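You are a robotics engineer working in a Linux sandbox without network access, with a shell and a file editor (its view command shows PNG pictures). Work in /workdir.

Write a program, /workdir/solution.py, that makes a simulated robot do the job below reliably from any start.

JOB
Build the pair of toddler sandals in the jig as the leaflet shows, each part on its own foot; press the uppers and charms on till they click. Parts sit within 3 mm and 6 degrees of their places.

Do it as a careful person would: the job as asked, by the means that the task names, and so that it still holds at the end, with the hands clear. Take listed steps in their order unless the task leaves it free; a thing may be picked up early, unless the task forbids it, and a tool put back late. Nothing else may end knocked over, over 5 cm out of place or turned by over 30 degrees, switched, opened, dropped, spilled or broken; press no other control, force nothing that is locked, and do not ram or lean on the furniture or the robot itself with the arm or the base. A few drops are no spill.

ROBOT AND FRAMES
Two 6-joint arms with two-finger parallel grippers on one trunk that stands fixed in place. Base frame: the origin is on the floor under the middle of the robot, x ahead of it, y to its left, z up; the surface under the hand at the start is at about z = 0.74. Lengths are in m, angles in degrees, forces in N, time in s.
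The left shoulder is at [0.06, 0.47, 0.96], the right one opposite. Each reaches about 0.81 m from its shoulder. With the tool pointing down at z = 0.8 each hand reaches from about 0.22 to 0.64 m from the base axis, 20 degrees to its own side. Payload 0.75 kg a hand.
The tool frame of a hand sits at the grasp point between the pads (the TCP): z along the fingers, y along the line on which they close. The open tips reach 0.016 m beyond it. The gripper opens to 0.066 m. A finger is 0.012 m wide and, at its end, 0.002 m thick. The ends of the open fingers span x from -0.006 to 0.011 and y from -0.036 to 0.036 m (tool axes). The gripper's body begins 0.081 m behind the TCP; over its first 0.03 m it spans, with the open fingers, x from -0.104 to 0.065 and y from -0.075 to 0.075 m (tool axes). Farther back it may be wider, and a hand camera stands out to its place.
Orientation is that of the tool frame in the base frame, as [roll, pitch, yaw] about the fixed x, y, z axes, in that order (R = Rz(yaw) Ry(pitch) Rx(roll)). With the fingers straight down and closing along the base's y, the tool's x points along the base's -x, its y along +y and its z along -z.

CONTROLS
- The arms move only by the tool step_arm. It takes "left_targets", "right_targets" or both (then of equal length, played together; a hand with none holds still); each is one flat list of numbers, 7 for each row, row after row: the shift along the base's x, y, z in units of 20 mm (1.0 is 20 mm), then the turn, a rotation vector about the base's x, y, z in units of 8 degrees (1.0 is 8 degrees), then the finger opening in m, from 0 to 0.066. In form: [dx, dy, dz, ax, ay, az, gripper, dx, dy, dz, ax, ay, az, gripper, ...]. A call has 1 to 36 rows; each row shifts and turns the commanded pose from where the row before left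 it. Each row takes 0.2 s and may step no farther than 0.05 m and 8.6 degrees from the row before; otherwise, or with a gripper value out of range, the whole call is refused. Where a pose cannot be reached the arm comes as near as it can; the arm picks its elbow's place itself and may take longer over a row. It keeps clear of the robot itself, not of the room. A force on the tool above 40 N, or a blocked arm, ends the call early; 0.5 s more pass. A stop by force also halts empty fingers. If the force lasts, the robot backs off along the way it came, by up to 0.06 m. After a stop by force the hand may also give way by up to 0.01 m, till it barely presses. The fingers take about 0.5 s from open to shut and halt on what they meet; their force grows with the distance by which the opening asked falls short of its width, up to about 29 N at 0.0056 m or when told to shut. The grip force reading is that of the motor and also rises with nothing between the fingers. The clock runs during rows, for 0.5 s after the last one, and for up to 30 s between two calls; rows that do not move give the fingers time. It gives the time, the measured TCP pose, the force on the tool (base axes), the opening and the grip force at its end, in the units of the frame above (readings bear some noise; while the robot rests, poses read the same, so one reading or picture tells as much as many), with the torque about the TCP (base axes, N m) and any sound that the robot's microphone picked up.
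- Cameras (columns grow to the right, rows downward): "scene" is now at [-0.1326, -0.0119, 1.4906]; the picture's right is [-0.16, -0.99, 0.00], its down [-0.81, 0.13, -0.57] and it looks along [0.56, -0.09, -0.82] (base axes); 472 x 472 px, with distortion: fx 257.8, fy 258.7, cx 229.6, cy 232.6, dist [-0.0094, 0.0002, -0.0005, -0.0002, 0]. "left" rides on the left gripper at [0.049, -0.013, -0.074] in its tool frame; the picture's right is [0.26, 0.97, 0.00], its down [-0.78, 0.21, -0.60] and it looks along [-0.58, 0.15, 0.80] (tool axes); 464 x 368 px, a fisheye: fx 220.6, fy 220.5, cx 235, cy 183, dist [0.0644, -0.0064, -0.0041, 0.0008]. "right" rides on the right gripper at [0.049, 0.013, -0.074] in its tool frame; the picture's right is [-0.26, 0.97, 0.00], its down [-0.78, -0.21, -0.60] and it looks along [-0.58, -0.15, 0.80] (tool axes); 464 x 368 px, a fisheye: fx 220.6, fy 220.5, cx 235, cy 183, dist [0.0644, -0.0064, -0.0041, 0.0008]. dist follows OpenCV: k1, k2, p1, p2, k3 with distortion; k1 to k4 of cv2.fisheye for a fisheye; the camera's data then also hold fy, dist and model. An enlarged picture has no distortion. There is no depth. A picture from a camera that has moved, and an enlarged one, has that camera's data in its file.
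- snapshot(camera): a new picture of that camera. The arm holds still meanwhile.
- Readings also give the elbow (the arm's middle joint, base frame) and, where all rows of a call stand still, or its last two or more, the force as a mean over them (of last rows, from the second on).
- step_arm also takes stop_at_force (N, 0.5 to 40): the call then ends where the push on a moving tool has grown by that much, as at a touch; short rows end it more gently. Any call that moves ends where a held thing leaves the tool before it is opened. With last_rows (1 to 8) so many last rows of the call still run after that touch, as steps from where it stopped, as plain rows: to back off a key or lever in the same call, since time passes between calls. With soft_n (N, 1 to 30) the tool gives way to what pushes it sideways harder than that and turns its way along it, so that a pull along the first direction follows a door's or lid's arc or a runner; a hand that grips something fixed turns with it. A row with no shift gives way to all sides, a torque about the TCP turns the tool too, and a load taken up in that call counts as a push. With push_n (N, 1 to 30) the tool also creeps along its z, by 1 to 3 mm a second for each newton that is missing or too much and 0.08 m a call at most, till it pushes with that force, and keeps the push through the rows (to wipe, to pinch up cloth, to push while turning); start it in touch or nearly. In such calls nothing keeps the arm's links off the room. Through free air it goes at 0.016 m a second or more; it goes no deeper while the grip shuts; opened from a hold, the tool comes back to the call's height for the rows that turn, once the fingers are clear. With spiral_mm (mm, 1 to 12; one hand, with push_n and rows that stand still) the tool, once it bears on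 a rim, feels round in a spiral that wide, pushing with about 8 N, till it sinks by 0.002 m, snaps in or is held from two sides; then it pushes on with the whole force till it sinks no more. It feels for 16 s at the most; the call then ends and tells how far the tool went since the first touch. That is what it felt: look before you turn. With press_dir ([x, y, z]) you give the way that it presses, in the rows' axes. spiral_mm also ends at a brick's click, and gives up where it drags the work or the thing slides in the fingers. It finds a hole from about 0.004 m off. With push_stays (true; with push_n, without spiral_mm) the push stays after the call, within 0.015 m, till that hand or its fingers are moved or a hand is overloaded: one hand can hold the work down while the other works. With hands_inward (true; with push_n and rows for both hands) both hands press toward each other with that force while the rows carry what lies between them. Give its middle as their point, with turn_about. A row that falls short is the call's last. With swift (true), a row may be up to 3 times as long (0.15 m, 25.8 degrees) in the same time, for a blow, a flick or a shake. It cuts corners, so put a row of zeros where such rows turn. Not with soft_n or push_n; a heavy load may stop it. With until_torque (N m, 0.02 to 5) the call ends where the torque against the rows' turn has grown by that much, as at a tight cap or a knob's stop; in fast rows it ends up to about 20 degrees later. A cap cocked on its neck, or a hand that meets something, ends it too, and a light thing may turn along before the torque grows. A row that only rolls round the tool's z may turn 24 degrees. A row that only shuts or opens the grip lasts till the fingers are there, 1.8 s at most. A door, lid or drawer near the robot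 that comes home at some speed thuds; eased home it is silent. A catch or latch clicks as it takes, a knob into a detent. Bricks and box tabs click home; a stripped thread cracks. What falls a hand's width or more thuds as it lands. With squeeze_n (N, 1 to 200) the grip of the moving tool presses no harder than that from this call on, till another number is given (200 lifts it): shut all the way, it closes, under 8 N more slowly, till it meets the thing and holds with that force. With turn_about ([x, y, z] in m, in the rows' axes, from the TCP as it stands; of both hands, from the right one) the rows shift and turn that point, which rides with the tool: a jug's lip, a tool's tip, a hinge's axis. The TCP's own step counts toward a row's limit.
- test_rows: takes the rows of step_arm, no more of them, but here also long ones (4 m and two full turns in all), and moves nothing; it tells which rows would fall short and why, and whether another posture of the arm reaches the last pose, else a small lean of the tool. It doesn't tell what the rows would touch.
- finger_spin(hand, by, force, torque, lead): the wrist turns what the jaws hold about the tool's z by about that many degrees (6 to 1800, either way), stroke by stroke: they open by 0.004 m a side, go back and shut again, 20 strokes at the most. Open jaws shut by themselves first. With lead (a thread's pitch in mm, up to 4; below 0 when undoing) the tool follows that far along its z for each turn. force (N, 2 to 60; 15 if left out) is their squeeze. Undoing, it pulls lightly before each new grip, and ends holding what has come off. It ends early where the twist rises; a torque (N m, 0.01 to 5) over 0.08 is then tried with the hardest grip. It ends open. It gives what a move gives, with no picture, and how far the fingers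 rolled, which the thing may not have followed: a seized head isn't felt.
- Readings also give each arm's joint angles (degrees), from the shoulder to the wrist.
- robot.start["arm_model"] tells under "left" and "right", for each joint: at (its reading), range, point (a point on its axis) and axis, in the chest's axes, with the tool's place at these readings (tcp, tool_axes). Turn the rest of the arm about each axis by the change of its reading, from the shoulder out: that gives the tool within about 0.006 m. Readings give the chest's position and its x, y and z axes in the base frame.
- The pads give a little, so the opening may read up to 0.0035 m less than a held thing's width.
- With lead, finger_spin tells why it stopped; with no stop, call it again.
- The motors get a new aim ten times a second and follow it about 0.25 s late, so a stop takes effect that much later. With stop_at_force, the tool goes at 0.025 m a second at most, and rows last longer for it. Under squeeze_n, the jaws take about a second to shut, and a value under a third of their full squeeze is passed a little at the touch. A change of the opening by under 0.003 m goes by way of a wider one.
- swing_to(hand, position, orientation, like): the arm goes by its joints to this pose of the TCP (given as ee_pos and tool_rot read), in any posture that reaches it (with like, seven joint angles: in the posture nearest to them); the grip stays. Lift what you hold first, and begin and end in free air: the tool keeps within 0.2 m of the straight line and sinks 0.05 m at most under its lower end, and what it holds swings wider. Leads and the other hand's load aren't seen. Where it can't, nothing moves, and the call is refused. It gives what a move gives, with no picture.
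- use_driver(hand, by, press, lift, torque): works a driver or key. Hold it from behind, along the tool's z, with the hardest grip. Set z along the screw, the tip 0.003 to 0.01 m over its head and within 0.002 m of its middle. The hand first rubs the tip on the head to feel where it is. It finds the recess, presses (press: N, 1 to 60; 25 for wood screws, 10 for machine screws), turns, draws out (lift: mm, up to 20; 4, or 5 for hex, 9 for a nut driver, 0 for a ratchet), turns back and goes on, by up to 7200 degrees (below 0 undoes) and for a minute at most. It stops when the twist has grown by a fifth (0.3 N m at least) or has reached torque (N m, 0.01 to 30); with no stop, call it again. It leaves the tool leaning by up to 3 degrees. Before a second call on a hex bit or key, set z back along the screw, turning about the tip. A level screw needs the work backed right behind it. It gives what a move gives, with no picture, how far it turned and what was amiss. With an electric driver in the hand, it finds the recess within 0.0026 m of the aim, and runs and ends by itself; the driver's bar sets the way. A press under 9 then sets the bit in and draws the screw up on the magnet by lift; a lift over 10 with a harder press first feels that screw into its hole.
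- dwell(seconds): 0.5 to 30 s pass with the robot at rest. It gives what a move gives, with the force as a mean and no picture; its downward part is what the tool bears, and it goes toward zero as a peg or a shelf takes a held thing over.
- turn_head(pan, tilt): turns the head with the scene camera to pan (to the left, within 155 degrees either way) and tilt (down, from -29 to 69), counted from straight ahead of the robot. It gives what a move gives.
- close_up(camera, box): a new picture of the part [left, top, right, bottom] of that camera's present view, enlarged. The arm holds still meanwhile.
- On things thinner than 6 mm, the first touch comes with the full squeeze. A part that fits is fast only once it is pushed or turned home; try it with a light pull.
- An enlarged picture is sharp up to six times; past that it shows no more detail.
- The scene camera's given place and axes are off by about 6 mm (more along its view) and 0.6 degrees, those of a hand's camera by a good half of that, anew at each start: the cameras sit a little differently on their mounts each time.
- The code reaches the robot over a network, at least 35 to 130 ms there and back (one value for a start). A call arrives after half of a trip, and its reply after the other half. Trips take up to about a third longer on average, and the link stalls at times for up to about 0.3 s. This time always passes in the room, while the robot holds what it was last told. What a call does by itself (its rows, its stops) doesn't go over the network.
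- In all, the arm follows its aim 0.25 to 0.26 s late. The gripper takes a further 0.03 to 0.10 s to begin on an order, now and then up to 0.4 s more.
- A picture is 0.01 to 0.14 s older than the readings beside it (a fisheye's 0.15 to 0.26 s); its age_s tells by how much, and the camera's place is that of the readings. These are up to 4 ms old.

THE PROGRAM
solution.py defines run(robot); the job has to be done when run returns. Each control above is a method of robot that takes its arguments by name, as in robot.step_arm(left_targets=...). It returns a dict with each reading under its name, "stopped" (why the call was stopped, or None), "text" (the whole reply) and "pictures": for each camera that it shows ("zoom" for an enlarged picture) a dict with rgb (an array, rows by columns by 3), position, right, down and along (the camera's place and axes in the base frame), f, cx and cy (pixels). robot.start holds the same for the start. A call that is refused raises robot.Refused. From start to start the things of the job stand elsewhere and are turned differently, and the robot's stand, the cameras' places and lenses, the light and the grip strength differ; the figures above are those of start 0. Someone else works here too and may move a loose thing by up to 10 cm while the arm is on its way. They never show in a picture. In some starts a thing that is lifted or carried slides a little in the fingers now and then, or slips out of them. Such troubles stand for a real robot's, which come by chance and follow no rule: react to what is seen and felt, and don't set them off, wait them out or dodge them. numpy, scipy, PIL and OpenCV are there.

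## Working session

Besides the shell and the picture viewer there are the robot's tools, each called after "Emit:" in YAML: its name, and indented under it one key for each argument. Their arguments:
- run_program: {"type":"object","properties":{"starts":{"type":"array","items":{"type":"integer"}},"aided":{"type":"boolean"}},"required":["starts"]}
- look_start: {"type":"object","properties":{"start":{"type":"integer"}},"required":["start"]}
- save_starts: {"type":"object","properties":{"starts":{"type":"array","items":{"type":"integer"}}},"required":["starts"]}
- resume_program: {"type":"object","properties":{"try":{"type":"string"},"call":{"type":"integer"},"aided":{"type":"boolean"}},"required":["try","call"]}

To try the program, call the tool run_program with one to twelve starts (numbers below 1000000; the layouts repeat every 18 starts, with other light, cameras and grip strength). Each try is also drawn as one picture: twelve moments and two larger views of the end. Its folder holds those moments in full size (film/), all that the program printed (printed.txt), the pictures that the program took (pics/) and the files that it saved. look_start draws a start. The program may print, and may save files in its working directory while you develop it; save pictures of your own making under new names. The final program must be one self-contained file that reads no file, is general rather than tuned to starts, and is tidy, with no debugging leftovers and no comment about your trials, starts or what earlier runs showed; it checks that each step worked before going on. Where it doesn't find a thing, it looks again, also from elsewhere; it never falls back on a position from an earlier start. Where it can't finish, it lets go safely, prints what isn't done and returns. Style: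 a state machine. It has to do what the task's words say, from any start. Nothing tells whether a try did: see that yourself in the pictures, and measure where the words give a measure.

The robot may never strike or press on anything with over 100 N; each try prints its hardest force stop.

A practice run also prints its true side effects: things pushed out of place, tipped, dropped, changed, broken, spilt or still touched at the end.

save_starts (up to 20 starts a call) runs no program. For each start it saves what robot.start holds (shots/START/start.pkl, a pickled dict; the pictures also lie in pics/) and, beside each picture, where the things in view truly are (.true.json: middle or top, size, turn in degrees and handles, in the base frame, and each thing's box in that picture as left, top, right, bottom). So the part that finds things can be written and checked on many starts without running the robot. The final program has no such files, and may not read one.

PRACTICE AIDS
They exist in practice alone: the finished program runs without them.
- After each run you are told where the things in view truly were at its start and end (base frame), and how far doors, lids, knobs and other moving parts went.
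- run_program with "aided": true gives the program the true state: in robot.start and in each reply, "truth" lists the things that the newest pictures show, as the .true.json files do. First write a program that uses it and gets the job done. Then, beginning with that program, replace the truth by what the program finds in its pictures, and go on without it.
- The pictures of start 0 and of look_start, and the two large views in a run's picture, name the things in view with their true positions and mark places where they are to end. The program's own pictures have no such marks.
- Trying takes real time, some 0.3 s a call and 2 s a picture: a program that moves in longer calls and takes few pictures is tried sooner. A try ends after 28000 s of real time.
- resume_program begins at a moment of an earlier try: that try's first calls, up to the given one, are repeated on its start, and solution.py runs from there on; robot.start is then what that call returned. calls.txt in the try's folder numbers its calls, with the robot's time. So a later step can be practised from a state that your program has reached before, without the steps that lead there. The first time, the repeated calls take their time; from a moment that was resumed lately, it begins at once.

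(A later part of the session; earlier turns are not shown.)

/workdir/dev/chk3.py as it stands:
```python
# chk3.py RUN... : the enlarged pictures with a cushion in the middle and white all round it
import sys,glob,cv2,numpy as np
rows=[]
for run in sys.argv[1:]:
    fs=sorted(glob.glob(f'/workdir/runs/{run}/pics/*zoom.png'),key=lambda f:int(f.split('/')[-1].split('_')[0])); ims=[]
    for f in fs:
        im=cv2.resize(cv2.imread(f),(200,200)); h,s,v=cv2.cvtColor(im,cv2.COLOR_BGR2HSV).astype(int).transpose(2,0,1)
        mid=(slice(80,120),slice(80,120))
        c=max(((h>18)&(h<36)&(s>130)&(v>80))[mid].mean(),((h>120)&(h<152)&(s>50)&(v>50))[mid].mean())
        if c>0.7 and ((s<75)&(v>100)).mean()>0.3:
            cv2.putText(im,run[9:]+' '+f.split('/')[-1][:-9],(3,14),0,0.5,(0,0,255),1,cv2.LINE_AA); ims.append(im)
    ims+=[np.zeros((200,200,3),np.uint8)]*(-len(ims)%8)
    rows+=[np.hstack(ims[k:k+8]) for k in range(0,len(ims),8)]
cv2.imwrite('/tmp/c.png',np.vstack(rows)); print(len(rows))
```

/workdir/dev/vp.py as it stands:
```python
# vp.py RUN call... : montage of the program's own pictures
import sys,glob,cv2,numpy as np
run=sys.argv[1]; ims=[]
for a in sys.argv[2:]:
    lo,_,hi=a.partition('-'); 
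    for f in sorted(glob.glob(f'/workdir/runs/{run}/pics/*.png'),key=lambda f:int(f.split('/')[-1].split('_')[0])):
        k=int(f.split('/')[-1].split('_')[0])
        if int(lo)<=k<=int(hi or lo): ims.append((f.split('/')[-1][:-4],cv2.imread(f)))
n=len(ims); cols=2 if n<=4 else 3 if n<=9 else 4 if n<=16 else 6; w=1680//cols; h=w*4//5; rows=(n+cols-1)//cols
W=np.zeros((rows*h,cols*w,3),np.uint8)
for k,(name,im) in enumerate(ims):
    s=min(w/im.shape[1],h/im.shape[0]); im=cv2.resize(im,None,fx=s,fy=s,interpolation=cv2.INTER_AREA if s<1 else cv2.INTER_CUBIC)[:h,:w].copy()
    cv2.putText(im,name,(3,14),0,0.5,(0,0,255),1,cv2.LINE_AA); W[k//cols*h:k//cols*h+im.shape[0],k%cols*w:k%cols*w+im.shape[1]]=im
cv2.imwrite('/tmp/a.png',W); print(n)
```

```bash
cd /workdir; R="039_start120 039_start121 039_start123"; python3 dev/chk2.py $R; python3 dev/chk3.py $R; python3 - <<'E'
import cv2,numpy as np
b=cv2.imread('/tmp/b.png'); c=cv2.imread('/tmp/c.png'); c=cv2.resize(c,(b.shape[1],c.shape[0]*b.shape[1]//c.shape[1]))
cv2.imwrite('/tmp/b.png',np.vstack([b,c]))
E
ls runs/039_start122/pics/*.png | wc -l; ls runs/039_start122/pics | grep png | sort -n | awk -F'[_.]' '{printf "%s%s ",$1,substr($2,1,1)}'; cat dev/replay.py
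```

```text
4
692
000l 000r 000s 003l 005l 010r 013r 016s 017z 018z 019z 020z 021z 022z 023z 024z 025z 026z 027z 028z 030z 031z 032z 033z 034z 035z 036z 037z 038z 039z 040z 041z 043z 044z 045z 046z 047z 048z 051l 054l 058r 061r 064r 066r 074r 077r 078z 089r 091z 093r 104z 105z 106z 107z 108z 111r 113r 123r 126r 127z 136r 137z 140r 142r 148r 151r 152z 164r 165z 169l 172l 182l 188l 189z 193r 195r 202r 204r 205z 216r 217z 219r 220z 223r 224z 231r 232z 235r 236z 245r 246z 249r 250z 252r 253z 255r 256z 259r 260z 268r 269z 272r 273z 283r 284z 287r 288z 290r 291z 293r 294z 304r 305z 307r 308z 317r 318z 321r 322z 325r 326z 328r 329z 337r 338z 345r 346z 348r 358r 359z 361r 368r 369z 372r 380r 381z 383r 384z 387z 388z 389z 390z 392r 393z 395r 396z 398r 399z 401z 402z 403z 404z 406r 407z 409r 410z 413r 414z 416z 417z 418z 419z 421r 422z 424r 425z 427r 428z 430z 431z 432z 433z 435r 436z 438r 440z 442r 443z 445r 447r 449r 450z 451z 453r 454z 457l 461r 462z 465l 467l 469l 471l 473l 475l 478z 479z 480z 481z 483r 484z 486r 487z 489r 490z 492r 494r 496r 497z 498z 500r 501z 505l 506z 509r 510z 513l 515l 517l 519l 521l 523l 526z 527z 528z 529z 531r 532z 534r 535z 537r 538z 540r 542r 544r 545z 546z 548r 549z 553l 556r 557z 560l 562l 564l 566l 568l 570l 573z 574z 575z 576z 578r 579z 581r 582z 584r 585z 587r 589r 590z 592r 593z 594z 596r 597z 600l 604r 605z 608l 610l 612l 614l 616l 618l 620z 621z 622z 623z 625r 626z 628r 629z 632r 633z 635r 637r 638z 640r 641z 642z 644r 645z 648l 651r 652z 655l 658l 660l 662l 664l 666l 668z 669z 670z 671z 673r 674z 676r 677z 679r 680z 682r 684r 686r 687z 688z 690r 691z 695l 698r 699z 702l 704l 706l 708l 710l 712l 714z 715z 716z 717z 719r 720z 722r 723z 726r 727z 729r 731r 733r 734z 735z 737r 738z 741l 744r 745z 748l 750l 752l 754l 757l 759l 761z 762z 763z 764z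 766r 767z 769r 770z 772r 773z 775r 777r 779r 780z 781z 783r 784z 787l 790r 791z 795l 797l 799l 801l 803l 805l 807z 808z 809z 810z 812r 813z 815r 816z 818r 819z 821r 823r 825r 826z 827z 829r 830z 833l 837r 838z 841l 843l 845l 847l 849l 851l 853z 854z 855z 856z 858r 859z 861r 862z 864r 865z 867r 869r 871r 872z 873z 875r 876z 880l 883r 884z 887l 889l 891l 893l 895l 897l 899z 900z 901z 902z 904r 905z 907r 908z 910r 911z 913r 915r 917r 918z 919z 922r 923z 926l 929r 930z 933l 935l 937l 939l 941l 943l 945z 946z 947z 948z 950r 951z 953r 954z 956r 957z 959r 961r 962z 964r 965z 967z 969r 970z 973l 976r 977z 980l 982l 984l 986l 988l 990l 992z 993z 994z 995z 997r 998z 1000r 1001z 1003r 1004z 1006r 1008r 1011r 1012z 1013z 1015r 1016z 1019l 1022r 1023z 1026l 1028l 1030l 1032l 1034l 1036l 1038z 1039z 1040z 1041z 1043r 1044z 1046r 1047z 1049r 1050z 1052r 1054r 1056r 1057z 1058z 1061r 1062z 1065l 1068r 1069z 1072l 1074l 1076l 1078l 1080l 1082l 1084z 1085z 1086z 1087z 1089r 1090z 1092r 1093z 1095r 1096z 1098r 1100r 1102r 1103z 1104z 1106r 1107z 1111l 1114r 1115z 1118l 1120l 1122l 1124l 1126l 1128l 1130z 1131z 1132z 1133z 1135r 1136z 1138r 1139z 1141r 1142z 1144r 1146r 1148r 1149z 1150z 1152r 1153z 1156l 1160r 1161z 1164l 1166l 1168l 1170l 1172l 1174l 1176z 1177z 1178z 1179z 1181r 1182z 1184r 1185z 1187r 1188z 1190r 1192r 1194r 1195z 1196z 1198r 1199z 1202l 1205r 1206z 1209l 1212l 1214l 1216l 1218l 1220l 1222z 1223z 1224z 1225z 1227r 1228z 1230r 1231z 1233r 1234z 1236r 1238r 1240r 1241z 1242z 1244r 1245z 1248l 1251r 1252z 1255l 1257l 1259l 1261l 1263l 1265l 1267z 1268z 1269z 1270z 1273r 1274z 1276r 1277z 1279r 1280z 1282r 1284r 1286r 1287z 1288z 1290r 1291z 1294l 1297r 1298z 1301l 1303l 1305l 1307l 1309l 1311l 1313z 1314z 1315z 1316z 1318r 1319z 1321r 1322z 1324r 1325z 1327r 1329r 1331r 1332z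 1333z 1335r 1336z 1340l 1343r 1344z 1347l 1349l 1351l 1353l 1355l 1357l # replay.py RUN [back-off picture numbers] : runs the program's vision on a try's own pictures, with an ideal arm
import sys
exec(open('/workdir/dev/lib.py').read())
exec(open('/workdir/dev/harness.py').read().split('LIMIT=2300')[0]); LIMIT=9e9; STOP_AFTER=ORDER=None
RUN=sys.argv[1]; BACK=set(map(int,sys.argv[2:])); os.makedirs(f'/workdir/runs/{RUN}/replay',exist_ok=True); os.chdir(f'/workdir/runs/{RUN}/replay')
FILES=sorted(glob.glob(f'/workdir/runs/{RUN}/pics/*.png'),key=lambda f:int(f.split('/')[-1].split('_')[0]))
num=lambda f:int(f.split('/')[-1].split('_')[0]); cam=lambda f:f.split('_')[-1][:-4]
time.sleep=lambda t:None
class End(Exception): pass
class Fake:
    class Refused(Exception): pass
    def __init__(s):
        s.queue=[f for f in FILES if num(f) and num(f) not in set(map(int,os.environ.get('SKIP','').split()))]; s.calls=0; s.time=0; s.truth=None
        s.start=dict(pictures={cam(f):load(f) for f in FILES if not num(f)})
    def turn_head(s,**k): return {}
    def next(s,camera,zoom):
        while s.queue:
            f=s.queue[0]; d=load(f); head=d['position'][2]>1.4
            if cam(f)==('zoom' if zoom else camera) and head==(camera=='scene'):
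                s.queue.pop(0); s.calls=num(f); s.last=dict(pictures={cam(f):d}); return s.last
            if cam(f)=='zoom' and head: print('REPLAY skips',num(f)); s.queue.pop(0); continue
            if camera=='scene' and zoom: return s.last
            raise End(f'wanted {camera} {zoom}, next is {f}')
        raise End('no more pictures')
    def snapshot(s,camera): return s.next(camera,False)
    def close_up(s,camera,box): return s.next(camera,True)
    def head_next(s): return s.queue and load(s.queue[0])['position'][2]>1.4
R=Fake(); NOMINAL={}
st0=pickle.load(open('/workdir/shots/0/start.pkl','rb'))
class Arm(Arm):
    def __init__(s,robot,hand,ear):
        T0=read_pose(st0,hand); m=inverse(T0)@Picture(st0['pictures'][hand]).stated
        T=Picture(robot.start['pictures'][hand]).stated@inverse(m)
        robot.start.update({hand+'_ee_pos':T[:3,3],hand+'_tool_rot':Rotation.from_matrix(T[:3,:3]).as_euler('xyz',degrees=True),hand+'_joint angles':st0[hand+'_joint angles'],hand+'_width':WIDEST,hand+'_wrist_force':[0,0,0],hand+'_grasp_force':0})
        super().__init__(robot,hand,ear)
    def swing(s,T): s.q=joints_at(s.side,T); s.command=T; s.width=s.width if s.held else s.opening
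    def send(s,commands,swift=False,**k): pass
    def follow(s,path,swift=False):
        if not leeway(path[-1])>0.7: raise OutOfReach('a joint would pass its end')
        s.q=np.array(path[-1]); s.width=s.width if s.held else s.opening
        if s.held and swift is False and R.head_next() and job.now=='grasp' or s.held and swift and R.head_next(): s.width=0; raise Mishap('replayed slip')
    def grip(s,opening,squeeze=200):
        s.opening=float(np.clip(opening,0,WIDEST)); s.width=job.leg.grasp.width-0.0003 if opening==0 else s.opening
    def press(s,force):
        if job.now=='press' and not s.ear.clicked: s.ear.clicked=True; s.ear.holding+=1
class RJob(DevJob):
    now=None
    def insert(s): return s.back_off if R.calls in BACK else DevJob.insert(s)
    def grasp(s): s.now='grasp'; r=DevJob.grasp(s); s.now=None; return r
    def press(s): s.now='press'; r=DevJob.press(s); s.now=None; return r
    def inspect(s):
        for a in s.arms: a.reply.setdefault(a.hand+'_ee_pos',[0,0,0])
        DevJob.dump(s); return DevJob.inspect(s)
    def log_look(s,arm,pictures,expected,eye,bodies,subject,blur):
        DevJob.log_look(s,arm,pictures,expected,eye,bodies,subject,blur); s.eye=eye
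    def release(s):
        if s.leg.final and s.part.kind in CUSHIONS:
            o=s.bench.part('outsole',s.part.foot); c=o.mesh.cloud(0.7*MM)[0]; c=apply(o.T,c[c[:,2]>0.016])
            for w in (s.arm.width,s.leg.ajar):
                f=apply(s.eye,fingers_at(w)); d=np.linalg.norm(f[:,None]-c,axis=2); i,j=np.unravel_index(d.argmin(),d.shape)
                print('      PEGROOM',round(w/MM,1),round(d.min()/MM,1),apply(inverse(o.T),f[i])/MM,apply(inverse(o.T),c[j])/MM,'tip z',apply(inverse(o.T),f)[:,2].min()/MM, 'yaw',yaw_of(inverse(o.T)@s.eye@pose(R=turn('y',180))))
        return DevJob.release(s)
    def dump(s):
        b=s.bench; pickle.dump(dict(parts=[(p.kind,p.foot,p.state,p.T) for p in [b.jig]+b.parts],arms=[(a.errors,a.mount) for a in s.arms]),open(f'state{R.calls:04d}.pkl','wb'))
        print('      stack',' '.join(f"{p.foot}{p.kind[:4]}{np.round(s.off(inverse(b.jig.T@pose(np.array([(-1 if p.foot=='L' else 1)*S['jig'][3],S['jig'][4],S['jig'][2]+THICK*SOLES.index(p.kind)])*MM))@p.T),1)}" for p in b.parts if p.kind in SOLES and p.state=='placed'))
exec(os.environ.get("PRE",""))
job=RJob(R); job.spy=R; job.t0=time.time()
try: job.run()
except End as e: print('END',e)
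```

View /tmp/b.png

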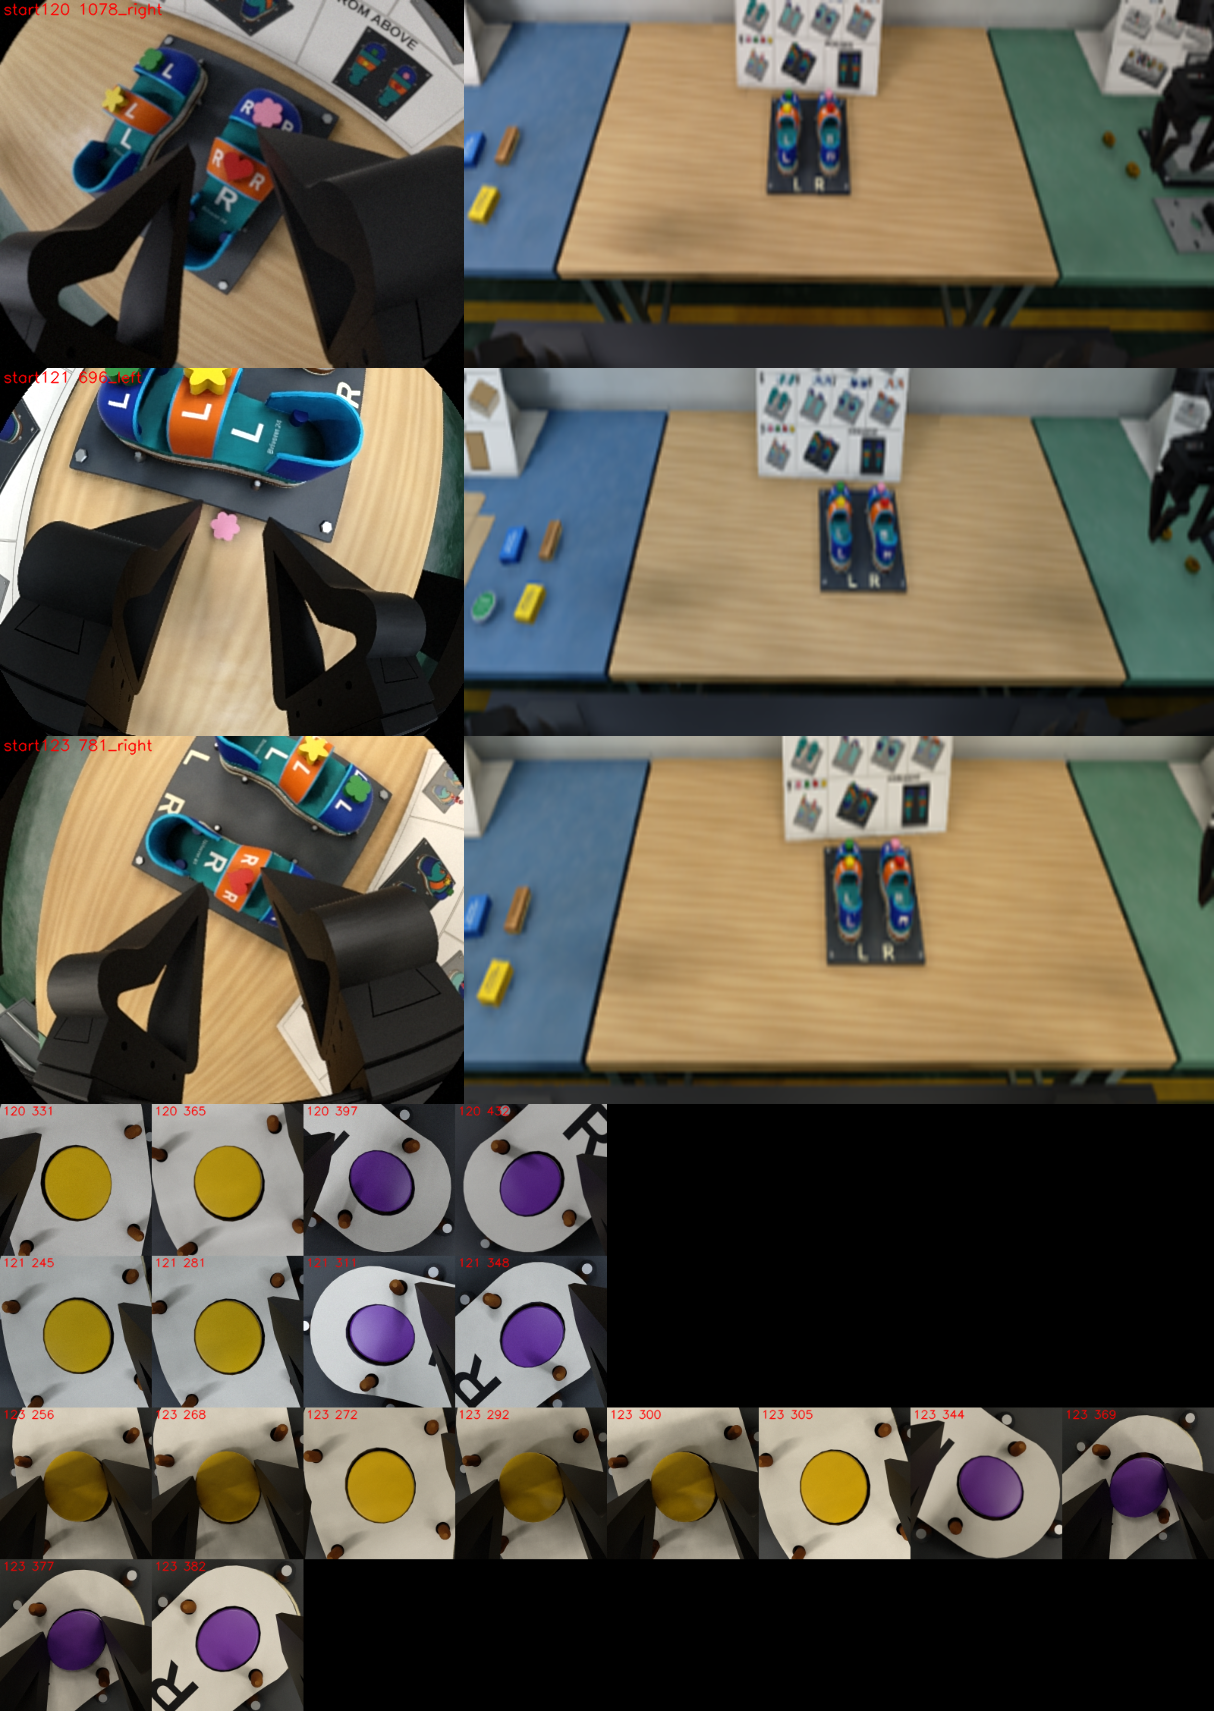

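```bash
cd /workdir; python3 dev/vp.py 039_start122 368-410; sed -n 345,400p runs/039_start122/calls.txt | tr '\n' ';'
```

```text
25
345 646.2 s snapshot;346 646.8 s close_up;347 650.3 s step_arm;348 650.9 s snapshot;349 651.5 s close_up;350 654.9 s step_arm;351 655.5 s snapshot;352 656.1 s close_up;353 660.9 s step_arm;354 661.0 s close_up;355 661.1 s close_up;356 661.2 s close_up;357 661.4 s close_up;358 666.2 s step_arm;359 666.9 s snapshot;360 667.3 s close_up;361 670.6 s step_arm;362 671.2 s snapshot;363 671.9 s close_up;364 675.2 s step_arm;365 675.8 s snapshot;366 676.3 s close_up;367 680.8 s step_arm;368 680.9 s close_up;369 681.0 s close_up;370 681.1 s close_up;371 681.2 s close_up;372 686.1 s step_arm;373 686.7 s snapshot;374 687.3 s close_up;375 690.5 s step_arm;376 691.1 s snapshot;377 691.6 s close_up;378 694.9 s step_arm;379 695.5 s snapshot;380 696.1 s close_up;381 700.9 s step_arm;382 701.0 s close_up;383 701.1 s close_up;384 701.2 s close_up;385 701.3 s close_up;386 705.8 s step_arm;387 706.4 s snapshot;388 707.0 s close_up;389 710.3 s step_arm;390 710.9 s snapshot;391 711.4 s close_up;392 714.5 s step_arm;393 715.1 s snapshot;394 715.7 s close_up;395 719.5 s step_arm;396 720.1 s snapshot;397 723.4 s step_arm;398 724.0 s snapshot;399 727.7 s step_arm;400 728.3 s snapshot;
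```

View /tmp/a.png

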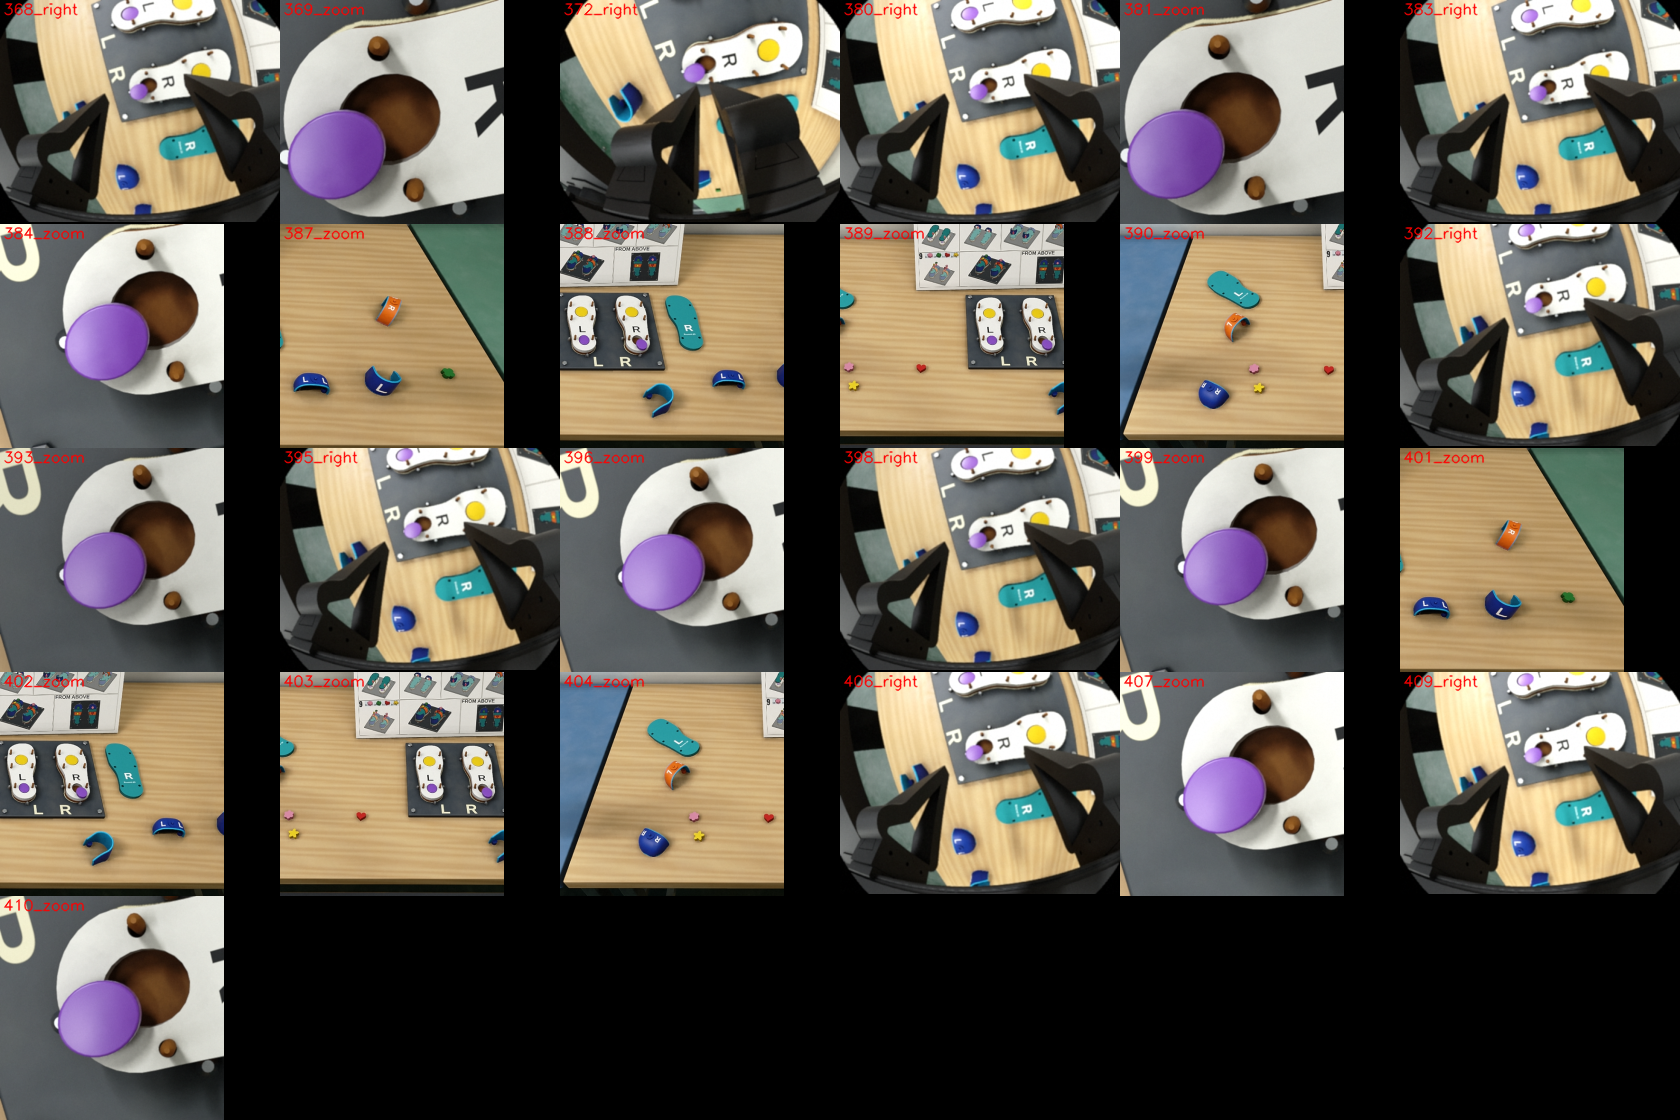

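```bash
cd /workdir; cat src/45_find.py
```

```text
# ---------------------------------------------------------------- finding things

TABLE = 0.74
# the colour of each kind of thing, and the turn after which it looks the same again
KINDS = {'jig': ('grey', 360), 'toe cap': ('navy', 360), 'heel cup': ('navy', 360), 'strap': ('orange', 360),
         'footbed': ('teal', 360), 'outsole': ('brown', 360), 'midsole': ('white', 360),
         'ball cushion': ('yellow', 180), 'heel cushion': ('purple', 180),
         'clover': ('green', 90), 'star': ('yellow', 72), 'flower': ('pink', 60), 'heart': ('red', 360)}
SOLES, CUSHIONS = ('outsole', 'midsole', 'footbed'), ('ball cushion', 'heel cushion')
UPPERS = ('toe cap', 'heel cup', 'strap')
CLICKING = UPPERS + tuple(CHARMS)
SMALL = 0.02  # the radius below which a part needs an enlarged picture


def feet_of(kind):
    return 'LR' if kind in SOLES + UPPERS else 'L'


def stencil(picture, eye, mesh, T, shrink):
    """The mesh's colours as a shrunk picture would show them (-1: uncovered), and the patch's top left pixel."""
    points, colours = mesh.cloud(mesh.radius / 45)
    points = apply(inverse(eye @ picture.mount) @ T, points)
    order = np.argsort(-np.einsum('ij,ij->i', points, points))
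    pixels = np.round((picture.project(points[order]) + 0.5) / shrink - 0.5).astype(int)
    corner = pixels.min(0) - 4
    x, y = (pixels - corner).T
    patch = np.full((y.max() + 5, x.max() + 5), -1, np.int8)
    patch[y, x] = colours[order]
    return patch, corner


def outline_mask(picture, eye, bodies, grow):
    """The pixels that some bodies cover, grown by a few."""
    mask = np.zeros(picture.size[::-1], np.uint8)
    for body in bodies:
        points = apply(body.in_camera(picture, eye), body.mesh.vertices)
        pixels = np.round(picture.project(points)).astype(np.int32)
        for face in body.mesh.faces[picture.shows(pixels, -300)[body.mesh.faces].all(1) & (points[body.mesh.faces, 2] > 0.005).all(1)]:
            cv2.fillConvexPoly(mask, pixels[face], 1)
    return cv2.dilate(mask, np.ones((2 * grow + 1,) * 2, np.uint8)) > 0


def lying(mesh, xy, R, floor=TABLE):
    """The pose of a mesh that rests on a level floor, turned by R, with its middle above xy."""
    middle = R @ mesh.middle
    return pose((xy[0] - middle[0], xy[1] - middle[1], floor - (mesh.vertices @ R[2]).min()), R)


def rough_matches(picture, eye, kind, mesh, poses, span):
    """Slides each pose of a mesh by up to `span` to where its colours match best; gives (score, pose), best first."""
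    spot = apply(poses[0], mesh.middle)
    sharpness = picture.sharpness(eye, spot)
    shrink = max(1.0, sharpness * mesh.radius / 32)
    reach = int(sharpness * span / shrink) + 1
    pad = 200
    maps = {c: np.pad(cv2.resize(np.float32(picture.colour_map(c)), None, fx=1 / shrink, fy=1 / shrink, interpolation=cv2.INTER_AREA), pad)
            for c in np.unique(mesh.colours) if c}
    main = COLOUR[KINDS[kind][0]]
    found = []
    for T in poses:
        patch, corner = stencil(picture, eye, mesh, T, shrink)
        low, high = corner + pad - reach, corner + pad + reach + patch.shape[::-1]
        if (low < 0).any() or (high > maps[main].shape[::-1]).any():
            continue
        covered = cv2.morphologyEx((patch >= 0).astype(np.uint8), cv2.MORPH_CLOSE, np.ones((2, 2), np.uint8))
        rim = cv2.dilate(covered, np.ones((7, 7), np.uint8)) > covered
        score = sum(cv2.matchTemplate(image[low[1]:high[1], low[0]:high[0]],
                                      np.float32((patch == c) - (c == main) * 1.5 * rim), cv2.TM_CCORR)
                    for c, image in maps.items()) / (patch > 0).sum()
        _, best, _, at = cv2.minMaxLoc(score)
        middle = apply(T, mesh.middle)
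        moved = picture.ground(eye, picture.where(eye, middle) + (np.array(at) - reach) * shrink, middle[2])
        found.append((best, shifted(T, moved - middle)))
    return sorted(found, key=lambda match: -match[0])


@lru_cache(maxsize=None)
def balance(kind, foot):
    """Directions that may be up in a part's axes, the height of its weight with each, and the one in which each ends
    when the part rolls to the lowest one near by again and again."""
    mesh, k = mesh_for(kind, foot), np.arange(1500) + 0.5
    z = 1 - k / 750
    ups = ring(np.sqrt(1 - z * z)[:, None] * np.c_[np.cos(2.39996 * k), np.sin(2.39996 * k)], z)
    centre = mesh.cloud(1.5 * MM)[0].mean(0) if kind in UPPERS else mesh.middle
    height = ((centre - mesh.vertices) @ ups.T).max(0)
    ends = np.where(ups @ ups.T > np.cos(np.radians(15)), height, np.inf).argmin(1)
    for _ in range(6):
        ends = ends[ends]
    return ups, height, ends


@lru_cache(maxsize=None)
def toppled_lies(kind, foot):
    """The turns in which a part can come to rest on its side or back."""
    ups, _, ends = balance(kind, foot)
    rests = [up for up in ups[np.unique(ends)] if up[2] < 0.7 and (up[2] > -0.7 or kind in UPPERS) and kind not in SOLES]
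    return [Rotation.align_vectors([UP], [up])[0].as_matrix() for up in rests]


def tumble(kind, foot, R):
    """The tilt at which a part comes to rest at worst when it is let go about in a turn, and how far its weight falls till then."""
    ups, height, ends = balance(kind, foot)
    nearness = ups @ R[2]
    rests = ends[nearness > np.cos(np.radians(15))]
    worst = rests[ups[rests, 2].argmin()]
    return np.degrees(np.arccos(ups[worst, 2])), height[nearness.argmax()] - height[worst]


def rests_seen_as(mesh, T, picture, eye, terrain):
    """Bodies that a picture shows like a mesh at T: flat on what is lowest or highest under it, or aslant between."""
    middle, points = apply(T, mesh.middle), apply(T, mesh.cloud(2 * MM)[0])
    sight = (eye @ picture.mount)[:3, 3] - middle
    low, high = np.percentile(terrain.under(points), (15, 99.5))
    guesses = [(low, 0.02, 8 * (tilt_of(T) > 1) + 0.02)]
    if high - low > 3 * MM:
        guesses += [(high, *guesses[0][1:]), ((low + high) / 2, (high - low) / 2 / MM, 15)]
    bodies = []
    for floor, z, tilt in guesses:
        guess = shifted(T, sight / sight[2] * (floor - points[:, 2].min()))
        bodies.append(Body(mesh, guess, flat_doubt(guess, 4, 15, z + tilt / 4, tilt)))
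        bodies[-1].askew = tilt > 1
    return bodies


def identify(picture, eye, kind, foot, point, span, others=(), terrain=None):
    """The body of this kind and foot that best fits the picture near a point; its `score` tells how well.

    It lies upright on the table, or, given the terrain, in any way and on anything."""
    mesh, floor = mesh_for(kind, foot), TABLE
    turns = [turn('z', yaw) for yaw in range(0, KINDS[kind][1], 12)]
    if terrain:
        turns += [turn('z', yaw) @ lie for lie in toppled_lies(kind, foot) for yaw in range(0, 360, 12)]
        floor = np.median(terrain.under(ring(oval(point[:2], mesh.radius / 2), 0)))
        point = picture.ground(eye, picture.where(eye, point), floor + mesh.middle[2])
    most = (4 if kind in UPPERS + ('jig',) else 2) * (2 if terrain else 1)
    starts, tried = [], []
    for rough, T in rough_matches(picture, eye, kind, mesh, [lying(mesh, point, R, floor) for R in turns], span):
        if len(starts) == most or rough < max([0.2] + [0.7 * b.rough for b in tried]):
            break
        if all(gap(other, T)[1] > 25 for other in starts):
            doubt = flat_doubt(T, 4, 30 if kind in CUSHIONS else 10, z=8 if kind == 'jig' else 0.02)
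            step = max(1.0, picture.sharpness(eye, T[:3, 3]) * MM)
            for body in rests_seen_as(mesh, T, picture, eye, terrain) if terrain else [Body(mesh, T, doubt)]:
                fit([picture], eye, None, [body, *others], (6 * step, 4 * step, 3, 2.5), spacing=3 if mesh.radius < 0.05 else 5)
                body.rough, body.score = rough, body.support + 0.3 * rough - 0.05 * body.askew
                tried.append(body)
            starts.append(body.T)
    return max(tried, key=lambda b: b.score, default=None)


def colours_round(picture, eye, T, loop):
    """The colours that a picture shows along a loop (mm) on top of a flat part."""
    return picture.sample(picture.where(eye, apply(T, ring(loop, THICK) * MM))[None])


def face_down(picture, eye, T):
    """Tells whether a charm shows its socket, which makes a dark spot in its middle."""
    spot, face = (colours_round(picture, eye, T, oval((0, 0), radius)).mean() for radius in (1.5, 4.5))
    print('      face_down', spot / face)  #LOG
    return spot < 0.85 * face


def tint(rgb, kind):
    """How far some colours lean to that of a cushion: yellow is greener than blue, and purple bluer than green."""
    return (rgb[..., 1] - rgb[..., 2]) * (1 if kind == 'ball cushion' else -1)


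def overlap(picture, eye, kind, seat):
    """The shares of its hole and of the hole's rim that a cushion covers, and the side on which it covers the rim."""
    hole = S[kind.replace('cushion', 'hole')][2:]
    inner, rim = oval((0, 0), *(hole - 5), n=48), oval((0, 0), *(hole + 0.4), n=48)
    rgb = np.array([colours_round(picture, eye, seat, loop)[0] for loop in (inner, rim)])
    covers = tint(rgb, kind) > {'ball cushion': 0.48, 'heel cushion': 0.15}[kind] * np.maximum(rgb.max(-1), 0.25)
    side = seat[:3, :2] @ (covers[1] @ rim)
    return covers[0].mean(), covers[1].mean(), side / max(np.linalg.norm(side), 1e-9)


def flat_doubt(T, xy, yaw, z=0.02, tilt=0.02):
    """Covariance of a pose that can slide and turn on a level surface."""
    R = block_diag(T[:3, :3].T, T[:3, :3].T)
    return R @ np.diag(spread(xy, z, tilt, yaw) ** 2) @ R.T


def blobs(mask, least):
    """The innermost pixel of each patch of a mask that has at least so many pixels, largest first."""
    _, labels, stats, _ = cv2.connectedComponentsWithStats(mask.astype(np.uint8))
    depth = cv2.GaussianBlur(mask.astype(np.float32), (0, 0), 6)
    order = [k for k in np.argsort(-stats[:, 4]) if k and stats[k, 4] >= least]
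    return [np.unravel_index((depth * (labels == k)).argmax(), mask.shape)[::-1] for k in order]


def largest(mask):
    contours, _ = cv2.findContours(mask.astype(np.uint8), cv2.RETR_EXTERNAL, cv2.CHAIN_APPROX_NONE)
    return max(contours, key=cv2.contourArea)[:, 0] if contours else None


def find_furniture(picture, eye):
    """The corners of the table's top, and the two lower corners of the leaflet (None where it isn't seen)."""
    cell = 0.004
    grid = np.stack([*np.meshgrid(np.arange(0.05, 1.15, cell), np.arange(-1.0, 1.0, cell), indexing='ij')], -1)
    pixels = picture.where(eye, np.dstack([grid, np.full(grid.shape[:2], TABLE)]))
    hsv = cv2.cvtColor(picture.sample(pixels), cv2.COLOR_RGB2HSV)
    wood = (likeness(hsv, COLOUR['wood']) > 0.4) & picture.shows(pixels)
    top = largest(cv2.morphologyEx(wood.astype(np.uint8), cv2.MORPH_OPEN, np.ones((3, 3), np.uint8)))
    if top is None:
        return None, None
    corners = cv2.boxPoints(cv2.minAreaRect(top))
    inside = cv2.fillConvexPoly(np.zeros(wood.shape, np.uint8), np.round(corners).astype(np.int32), 1) > 0
    paper = largest(cv2.morphologyEx(((hsv[..., 1] < 0.2) & (hsv[..., 2] > 0.45) & inside).astype(np.uint8), cv2.MORPH_CLOSE, np.ones((2, 2), np.uint8)))
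    table = grid[0, 0] + corners[:, ::-1].astype(float) * cell
    if paper is None:
        return table, None
    sheet = cv2.fillPoly(np.zeros(wood.shape, np.uint8), [paper], 1)
    sheet = cv2.morphologyEx(cv2.morphologyEx(sheet, cv2.MORPH_CLOSE, np.ones((1, 25), np.uint8)), cv2.MORPH_OPEN, np.ones((3, 45), np.uint8))
    points = grid[sheet > 0]
    if not len(points):
        return table, None
    return table, np.array([points[(points @ (-2, side)).argmax()] for side in (1, -1)])


def refind_held(pictures, eye, body, others):
    """Finds a part that has slid between the fingers."""
    reach = min(body.mesh.radius / 3, 0.012)
    moves = [pose((x * reach, 0, z * reach)) for x in (-1, -0.5, 0, 0.5, 1) for z in (0, 0.5)]
    moves += [pose((0, 0, 0.012), turn('y', angle)) @ pose((0, 0, -0.012)) for angle in (-30, -15, 15, 30) if body.mesh.radius > SMALL]
    tries = [Body(body.mesh, move @ body.prior, 4 * body.doubt, carried=True) for move in moves]
    for trial in tries:
        fit(pictures[:1], eye, None, [trial, *(b for b in others if b.carried)], (10, 6, 4, 2.5), spacing=6)
    best = max(tries, key=lambda trial: trial.support)
    if best.support > body.support + 0.1:
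        body.T = body.prior = best.T


def trace_cushion(picture, eye, kind, T, fingers, sunk=False):
    """Fits a level cushion's pose to its silhouette, finely enough to tell how the nearly round thing is turned.

    One that is `sunk` in its hole shows no side. Gives the pose, and the share of the outline that was found in place."""
    loop = oval((0, 0), *S[kind], n=120)
    out, across = normals(loop), np.arange(-2.2, 2.2, 0.04)
    slopes = np.c_[out, np.ones(len(loop)), loop[:, 0] * out[:, 1] - loop[:, 1] * out[:, 0]]
    camera, each = eye @ picture.mount, np.arange(len(loop))
    for reach in (2.1, 0.9, 0.9):
        facing = ((apply(inverse(T), camera[:3, 3])[:2] / MM - loop) * out).sum(1) > 0
        z = np.where(facing & (not sunk), ROUNDING, THICK - ROUNDING)
        line = ring(loop, z)[:, None] + across[:, None] * ring(out, 0)[:, None]
        rgb = gaussian_filter1d(picture.sample(picture.where(eye, apply(T, line * MM))), 2, axis=1)
        fall = -np.gradient(tint(rgb, kind), axis=1) * (np.abs(across) < reach)
        peak = fall.argmax(1)
        top = np.maximum(fall - fall.max(1, keepdims=True) / 2, 0) * (np.abs(across - across[peak, None]) < 0.4)
        inner, outer = (rgb[each, np.clip(peak + k, 0, len(across) - 1)].mean(1) for k in (-8, 8))
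        misses = top @ across / (top.sum(1) + 1e-9) + 0.15 * (outer - inner) / (outer + inner + 0.02)  # the brighter side swells
        rays = apply(inverse(camera) @ T, ring(loop + 0.7 * out, z) * MM)
        hidden = cast(rays / np.linalg.norm(rays, axis=1, keepdims=True), [fingers], [fingers.in_camera(picture, eye)])[2] >= 0
        weight = np.clip(fall.max(1) / (np.median(fall.max(1)) + 1e-9), 0, 1) ** 3 * ~hidden * ~(facing & sunk)
        step = np.zeros(4)
        for scale in (1, 0.4, 0.15, 0.05, 0.05):
            trust = weight / (1 + ((misses - slopes @ step) / scale) ** 2)
            step = np.linalg.solve(slopes.T * trust @ slopes + 0.001 * np.eye(4), slopes.T @ (trust * misses))
        T = T @ flat(*step[:2] * MM, 0, np.degrees(step[3]))
    print('      trace', step[2], weight @ (np.abs(misses - slopes @ step) < 0.1) / len(loop))  #LOG
    return T, weight @ (np.abs(misses - slopes @ step) < 0.1) / len(loop)


def trace_sunk(picture, eye, kind, seat, fingers):
    """Traces a cushion in its hole, however it is turned there."""
    fits = [trace_cushion(picture, eye, kind, seat @ flat(0, 0, 0, yaw), fingers, sunk=True) for yaw in (0, -55, 55)]
    return max(fits, key=lambda found: found[1] + 0.05 * (found is fits[0]))
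```

```bash
cd /workdir; python3 dev/vp.py 039_start122 321-361; sed -n 285,336p runs/039_start122/calls.txt | tr '\n' ';'; mkdir -p /tmp/r; (timeout 400 python3 dev/replay.py 039_start122 > /tmp/r/122.txt 2>&1); tail -60 /tmp/r/122.txt | cut -c1-230
```

```text
14
285 516.1 s snapshot;286 516.5 s close_up;287 518.7 s step_arm;288 520.5 s step_arm;289 522.4 s step_arm;290 523.8 s step_arm;291 525.1 s step_arm;292 527.8 s step_arm;293 531.0 s step_arm;294 531.7 s snapshot;295 532.2 s close_up;296 535.8 s step_arm;297 537.6 s step_arm;298 541.7 s step_arm;299 542.6 s swing_to;300 546.4 s step_arm;301 547.0 s snapshot;302 547.5 s close_up;303 551.8 s step_arm;304 552.4 s snapshot;305 555.4 s step_arm;306 557.3 s step_arm;307 559.3 s step_arm;308 560.5 s step_arm;309 564.8 s step_arm;310 572.7 s step_arm;311 575.1 s step_arm;312 577.8 s step_arm;313 578.4 s snapshot;314 579.1 s close_up;315 583.3 s step_arm;316 583.9 s snapshot;317 586.9 s step_arm;318 588.9 s step_arm;319 590.1 s step_arm;320 594.4 s step_arm;321 597.0 s step_arm;322 599.7 s step_arm;323 600.3 s snapshot;324 600.8 s close_up;325 604.8 s step_arm;326 605.4 s snapshot;327 608.5 s step_arm;328 610.5 s step_arm;329 611.7 s step_arm;330 616.0 s step_arm;331 623.8 s step_arm;332 626.2 s step_arm;333 628.9 s step_arm;334 629.5 s snapshot;335 630.0 s close_up;336 634.5 s step_arm;[288 0s 48r] CHOOSE left heel cushion [('right', 22, 0.7, [0.38, -0.0], 25), ('right', 22, 0.7, [0.46, -0.11], 25)]
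[291 0s 48r] examine left heel cushion {'left heel cushion': (np.float64(1.27), False, 0)} [-0.25  0.66  0.    0.    0.   -3.43]
      trace 0.24341119487537557 0.77671236
[291 0s 48r] look#42 right blur 2.6 d [ 0.04  0.27 -0.01  0.01  0.21 -0.01] Ljig:0.92/146 Louts:0.77/31 Lmids:0.67/43 Rhear:0.68/22
      focus 0.98/170 moved [-0.06  0.17  0.    0.    0.    1.28] 
      trace 0.2928332048326157 0.8231618
[294 0s 49r] look#43 right blur 2.0 d [-0.27 -0.72  0.29 -0.04  0.12 -0.07] Ljig:0.87/77 Lstar:0.60/15 Rhear:0.82/28
      focus 0.97/180 moved [-0.15  0.43 -0.    0.    0.    0.58] 
      settle [0.]
      settle [0.]
[294 0s 49r] at grasp 0.0 [ 0.  0. -0.  0. -0.  0.] [0 0 0]
[294 0s 49r] gripped 0.02435582746054609 0.0247 0
      trace 0.231203075373826 0.6443414
[305 0s 50r] look#44 right blur 2.6 d [ 0.69 -0.51  0.1  -0.19 -0.19  0.04] Ljig:0.82/365 Louts:0.75/52 Routs:0.29/34 Lmids:0.88/419 Rmids:0.81/31 Lball:0.67/27 Rfoot:0.50/18 Rheel:0.85/68 Rhear:0.35/17
      held 0.93/153 moved [ 0.45 -0.23  0.    0.    0.    0.58] 
      trace 0.19724157405515683 0.6330232
[308 0s 52r] look#45 right blur 1.3 d [-0.35  0.25  0.01  0.24  0.03 -0.  ] Ljig:0.78/220 Louts:0.90/80 Routs:0.71/17 Lmids:0.77/563 Rmids:0.69/49 Lball:0.89/37 Rball:0.89/27 Rheel:0.42/45 Rhear:0.67/18
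      held 0.83/155 moved [ 0.05  0.06 -0.    0.   -0.   -0.05] 
      settle [0.]
[308 0s 52r] wiggled [ 0. -0. -1.] [0 0 0] False
[308 0s 52r] probed [ 0.  -0.  -4.6] [0 0 0] False
[308 0s 52r] lowered [ 0. -0. -0.] [0 0 0]
      trace 0.22751115239609923 0.5179376
[318 0s 53r] look#46 right blur 0.9 d [-0.17  0.51 -0.04  0.02  0.08  0.09] Ljig:0.82/207 Louts:0.82/87 Routs:0.82/17 Lmids:0.69/621 Rmids:0.68/44 Lball:1.00/38 Rball:0.64/22 Rheel:0.30/43 Rhear:0.89/18
      held 0.76/122 moved [0.02 0.09 0.01 0.   0.   1.02] 
[318 0s 53r] SQUARE -0.40913990912452247 [ 0.36 -0.14 -0.01]
      PEGROOM 24.4 2.5 [ 18.07 -45.7   27.77] [ 18.06 -48.21  27.66] tip z 16.635647033168887 yaw -30.699299164543845
      PEGROOM 34.7 7.3 [ 20.7  -41.28  27.8 ] [ 18.29 -48.2   27.54] tip z 16.61028583647561 yaw -30.699299164543845
[322 0s 55r] look#47 right blur 1.3 d [-0.61 -0.01  1.09 -0.22 -0.13 -0.14] Ljig:0.73/303 Louts:0.83/72 Routs:0.16/19 Lmids:0.91/698 Rmids:0.75/40 Lball:0.93/27 Rheel:0.78/65 Rhear:0.41/17
      focus 0.72/40 moved [-0.5  -0.44  0.62  0.41 -0.22  0.69] 
[322 0s 55r] INSPECT left heel cushion placed [-0.5  -0.44  0.62  0.41 -0.22  0.69] 0.72 False 0
      sandal L 0.99 194 aside 1.9 proud 2.1 yaw 0.3
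      trace 0.09238949257576391 0.65316975
      trace -0.07534758225061897 0.25988826
      trace 0.08662251142291676 0.63054234
[322 0s 56r] overlap 1.0 0.0 [0. 0. 0.] yaw 0.1 0.65 0.8466800137937515 
      stack Louts[ 0.3 -0.5  0.  -0.   0.   0.5] Routs[ 0.2  0.6  0.  -0.  -0.   0.2] Lmids[-0.  -1.1  0.   0.   0.   0.8] Rmids[-0.8  1.2  0.   0.  -0.  -0.1]
[322 0s 56r] CHOOSE right heel cushion [('right', 28, 0.7, [0.33, -0.1], 24), ('right', 28, 1.3, [0.46, -0.22], 24)]
[326 0s 56r] examine right heel cushion {'right heel cushion': (np.float64(1.28), False, 0)} [-0.14 -0.98  0.   -0.    0.    1.88]
      trace 0.2321377349926271 0.79271996
[326 0s 57r] look#48 right blur 2.7 d [-0.38  0.   -0.34  0.01  0.08  0.06] Ljig:0.67/217 Louts:0.41/27 Routs:0.66/65 Lmids:1.00/58 Rmids:0.77/125 Rheel:0.60/45 Rhear:0.94/16
      focus 0.99/171 moved [ 0.01 -0.03 -0.    0.    0.   -1.03] 
      trace 0.2983002450869979 0.76293564
[329 0s 57r] look#49 right blur 1.5 d [ 0.09  0.32  0.21  0.08 -0.03  0.01] Ljig:0.50/207 Louts:0.77/44 Routs:0.95/44 Lmids:0.87/95 Rmids:0.50/46 Lball:0.94/17 Lheel:0.73/11 Rhear:0.00/11
      focus 1.00/180 moved [-0.32  0.1   0.    0.   -0.   -0.13] 
      settle [0.]
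      settle [0.]
[329 0s 57r] at grasp 0.0 [ 0. -0.  0. -0. -0. -0.] [0 0 0]
[329 0s 57r] gripped 0.02332106767676318 0.0236 0
      trace 0.35292237955443173 0.67947865
[338 0s 59r] look#50 right blur 2.5 d [-0.26  0.11  0.47  0.09  0.   -0.03] Ljig:0.82/414 Louts:0.81/27 Routs:0.79/38 Lmids:1.00/41 Rmids:0.95/424 Rball:0.83/24 Rfoot:0.61/82 Ltoe :1.00/43
      held 0.92/157 moved [-0.52 -0.56  0.01 -0.    0.   -1.97] 
      trace 0.06366718978555719 0.093881086
[346 0s 60r] look#51 right blur 2.6 d [ 0.77 -0.73  0.71 -0.35 -0.14 -0.24] Ljig:0.74/408 Louts:0.12/68 Routs:0.65/31 Lmids:0.96/119 Rmids:0.72/269 Lball:0.83/12 Rball:0.55/22 Lheel:0.67/18 Rfoot:0.73/30 Ltoe :1.00/15 Rheel:0.30/4
      held 0.21/178 moved [ 2.2   2.11 -0.   -0.    0.   -1.43] 
      settle [0.]
[346 0s 61r] wiggled [ 0.  0. -1.] [0 0 0] False
[346 0s 61r] probed [-0.  -0.  -4.6] [0 0 0] False
[346 0s 61r] lowered [0. 0. 0.] [0 0 0]
END wanted right True, next is /workdir/runs/039_start122/pics/358_right.png
```

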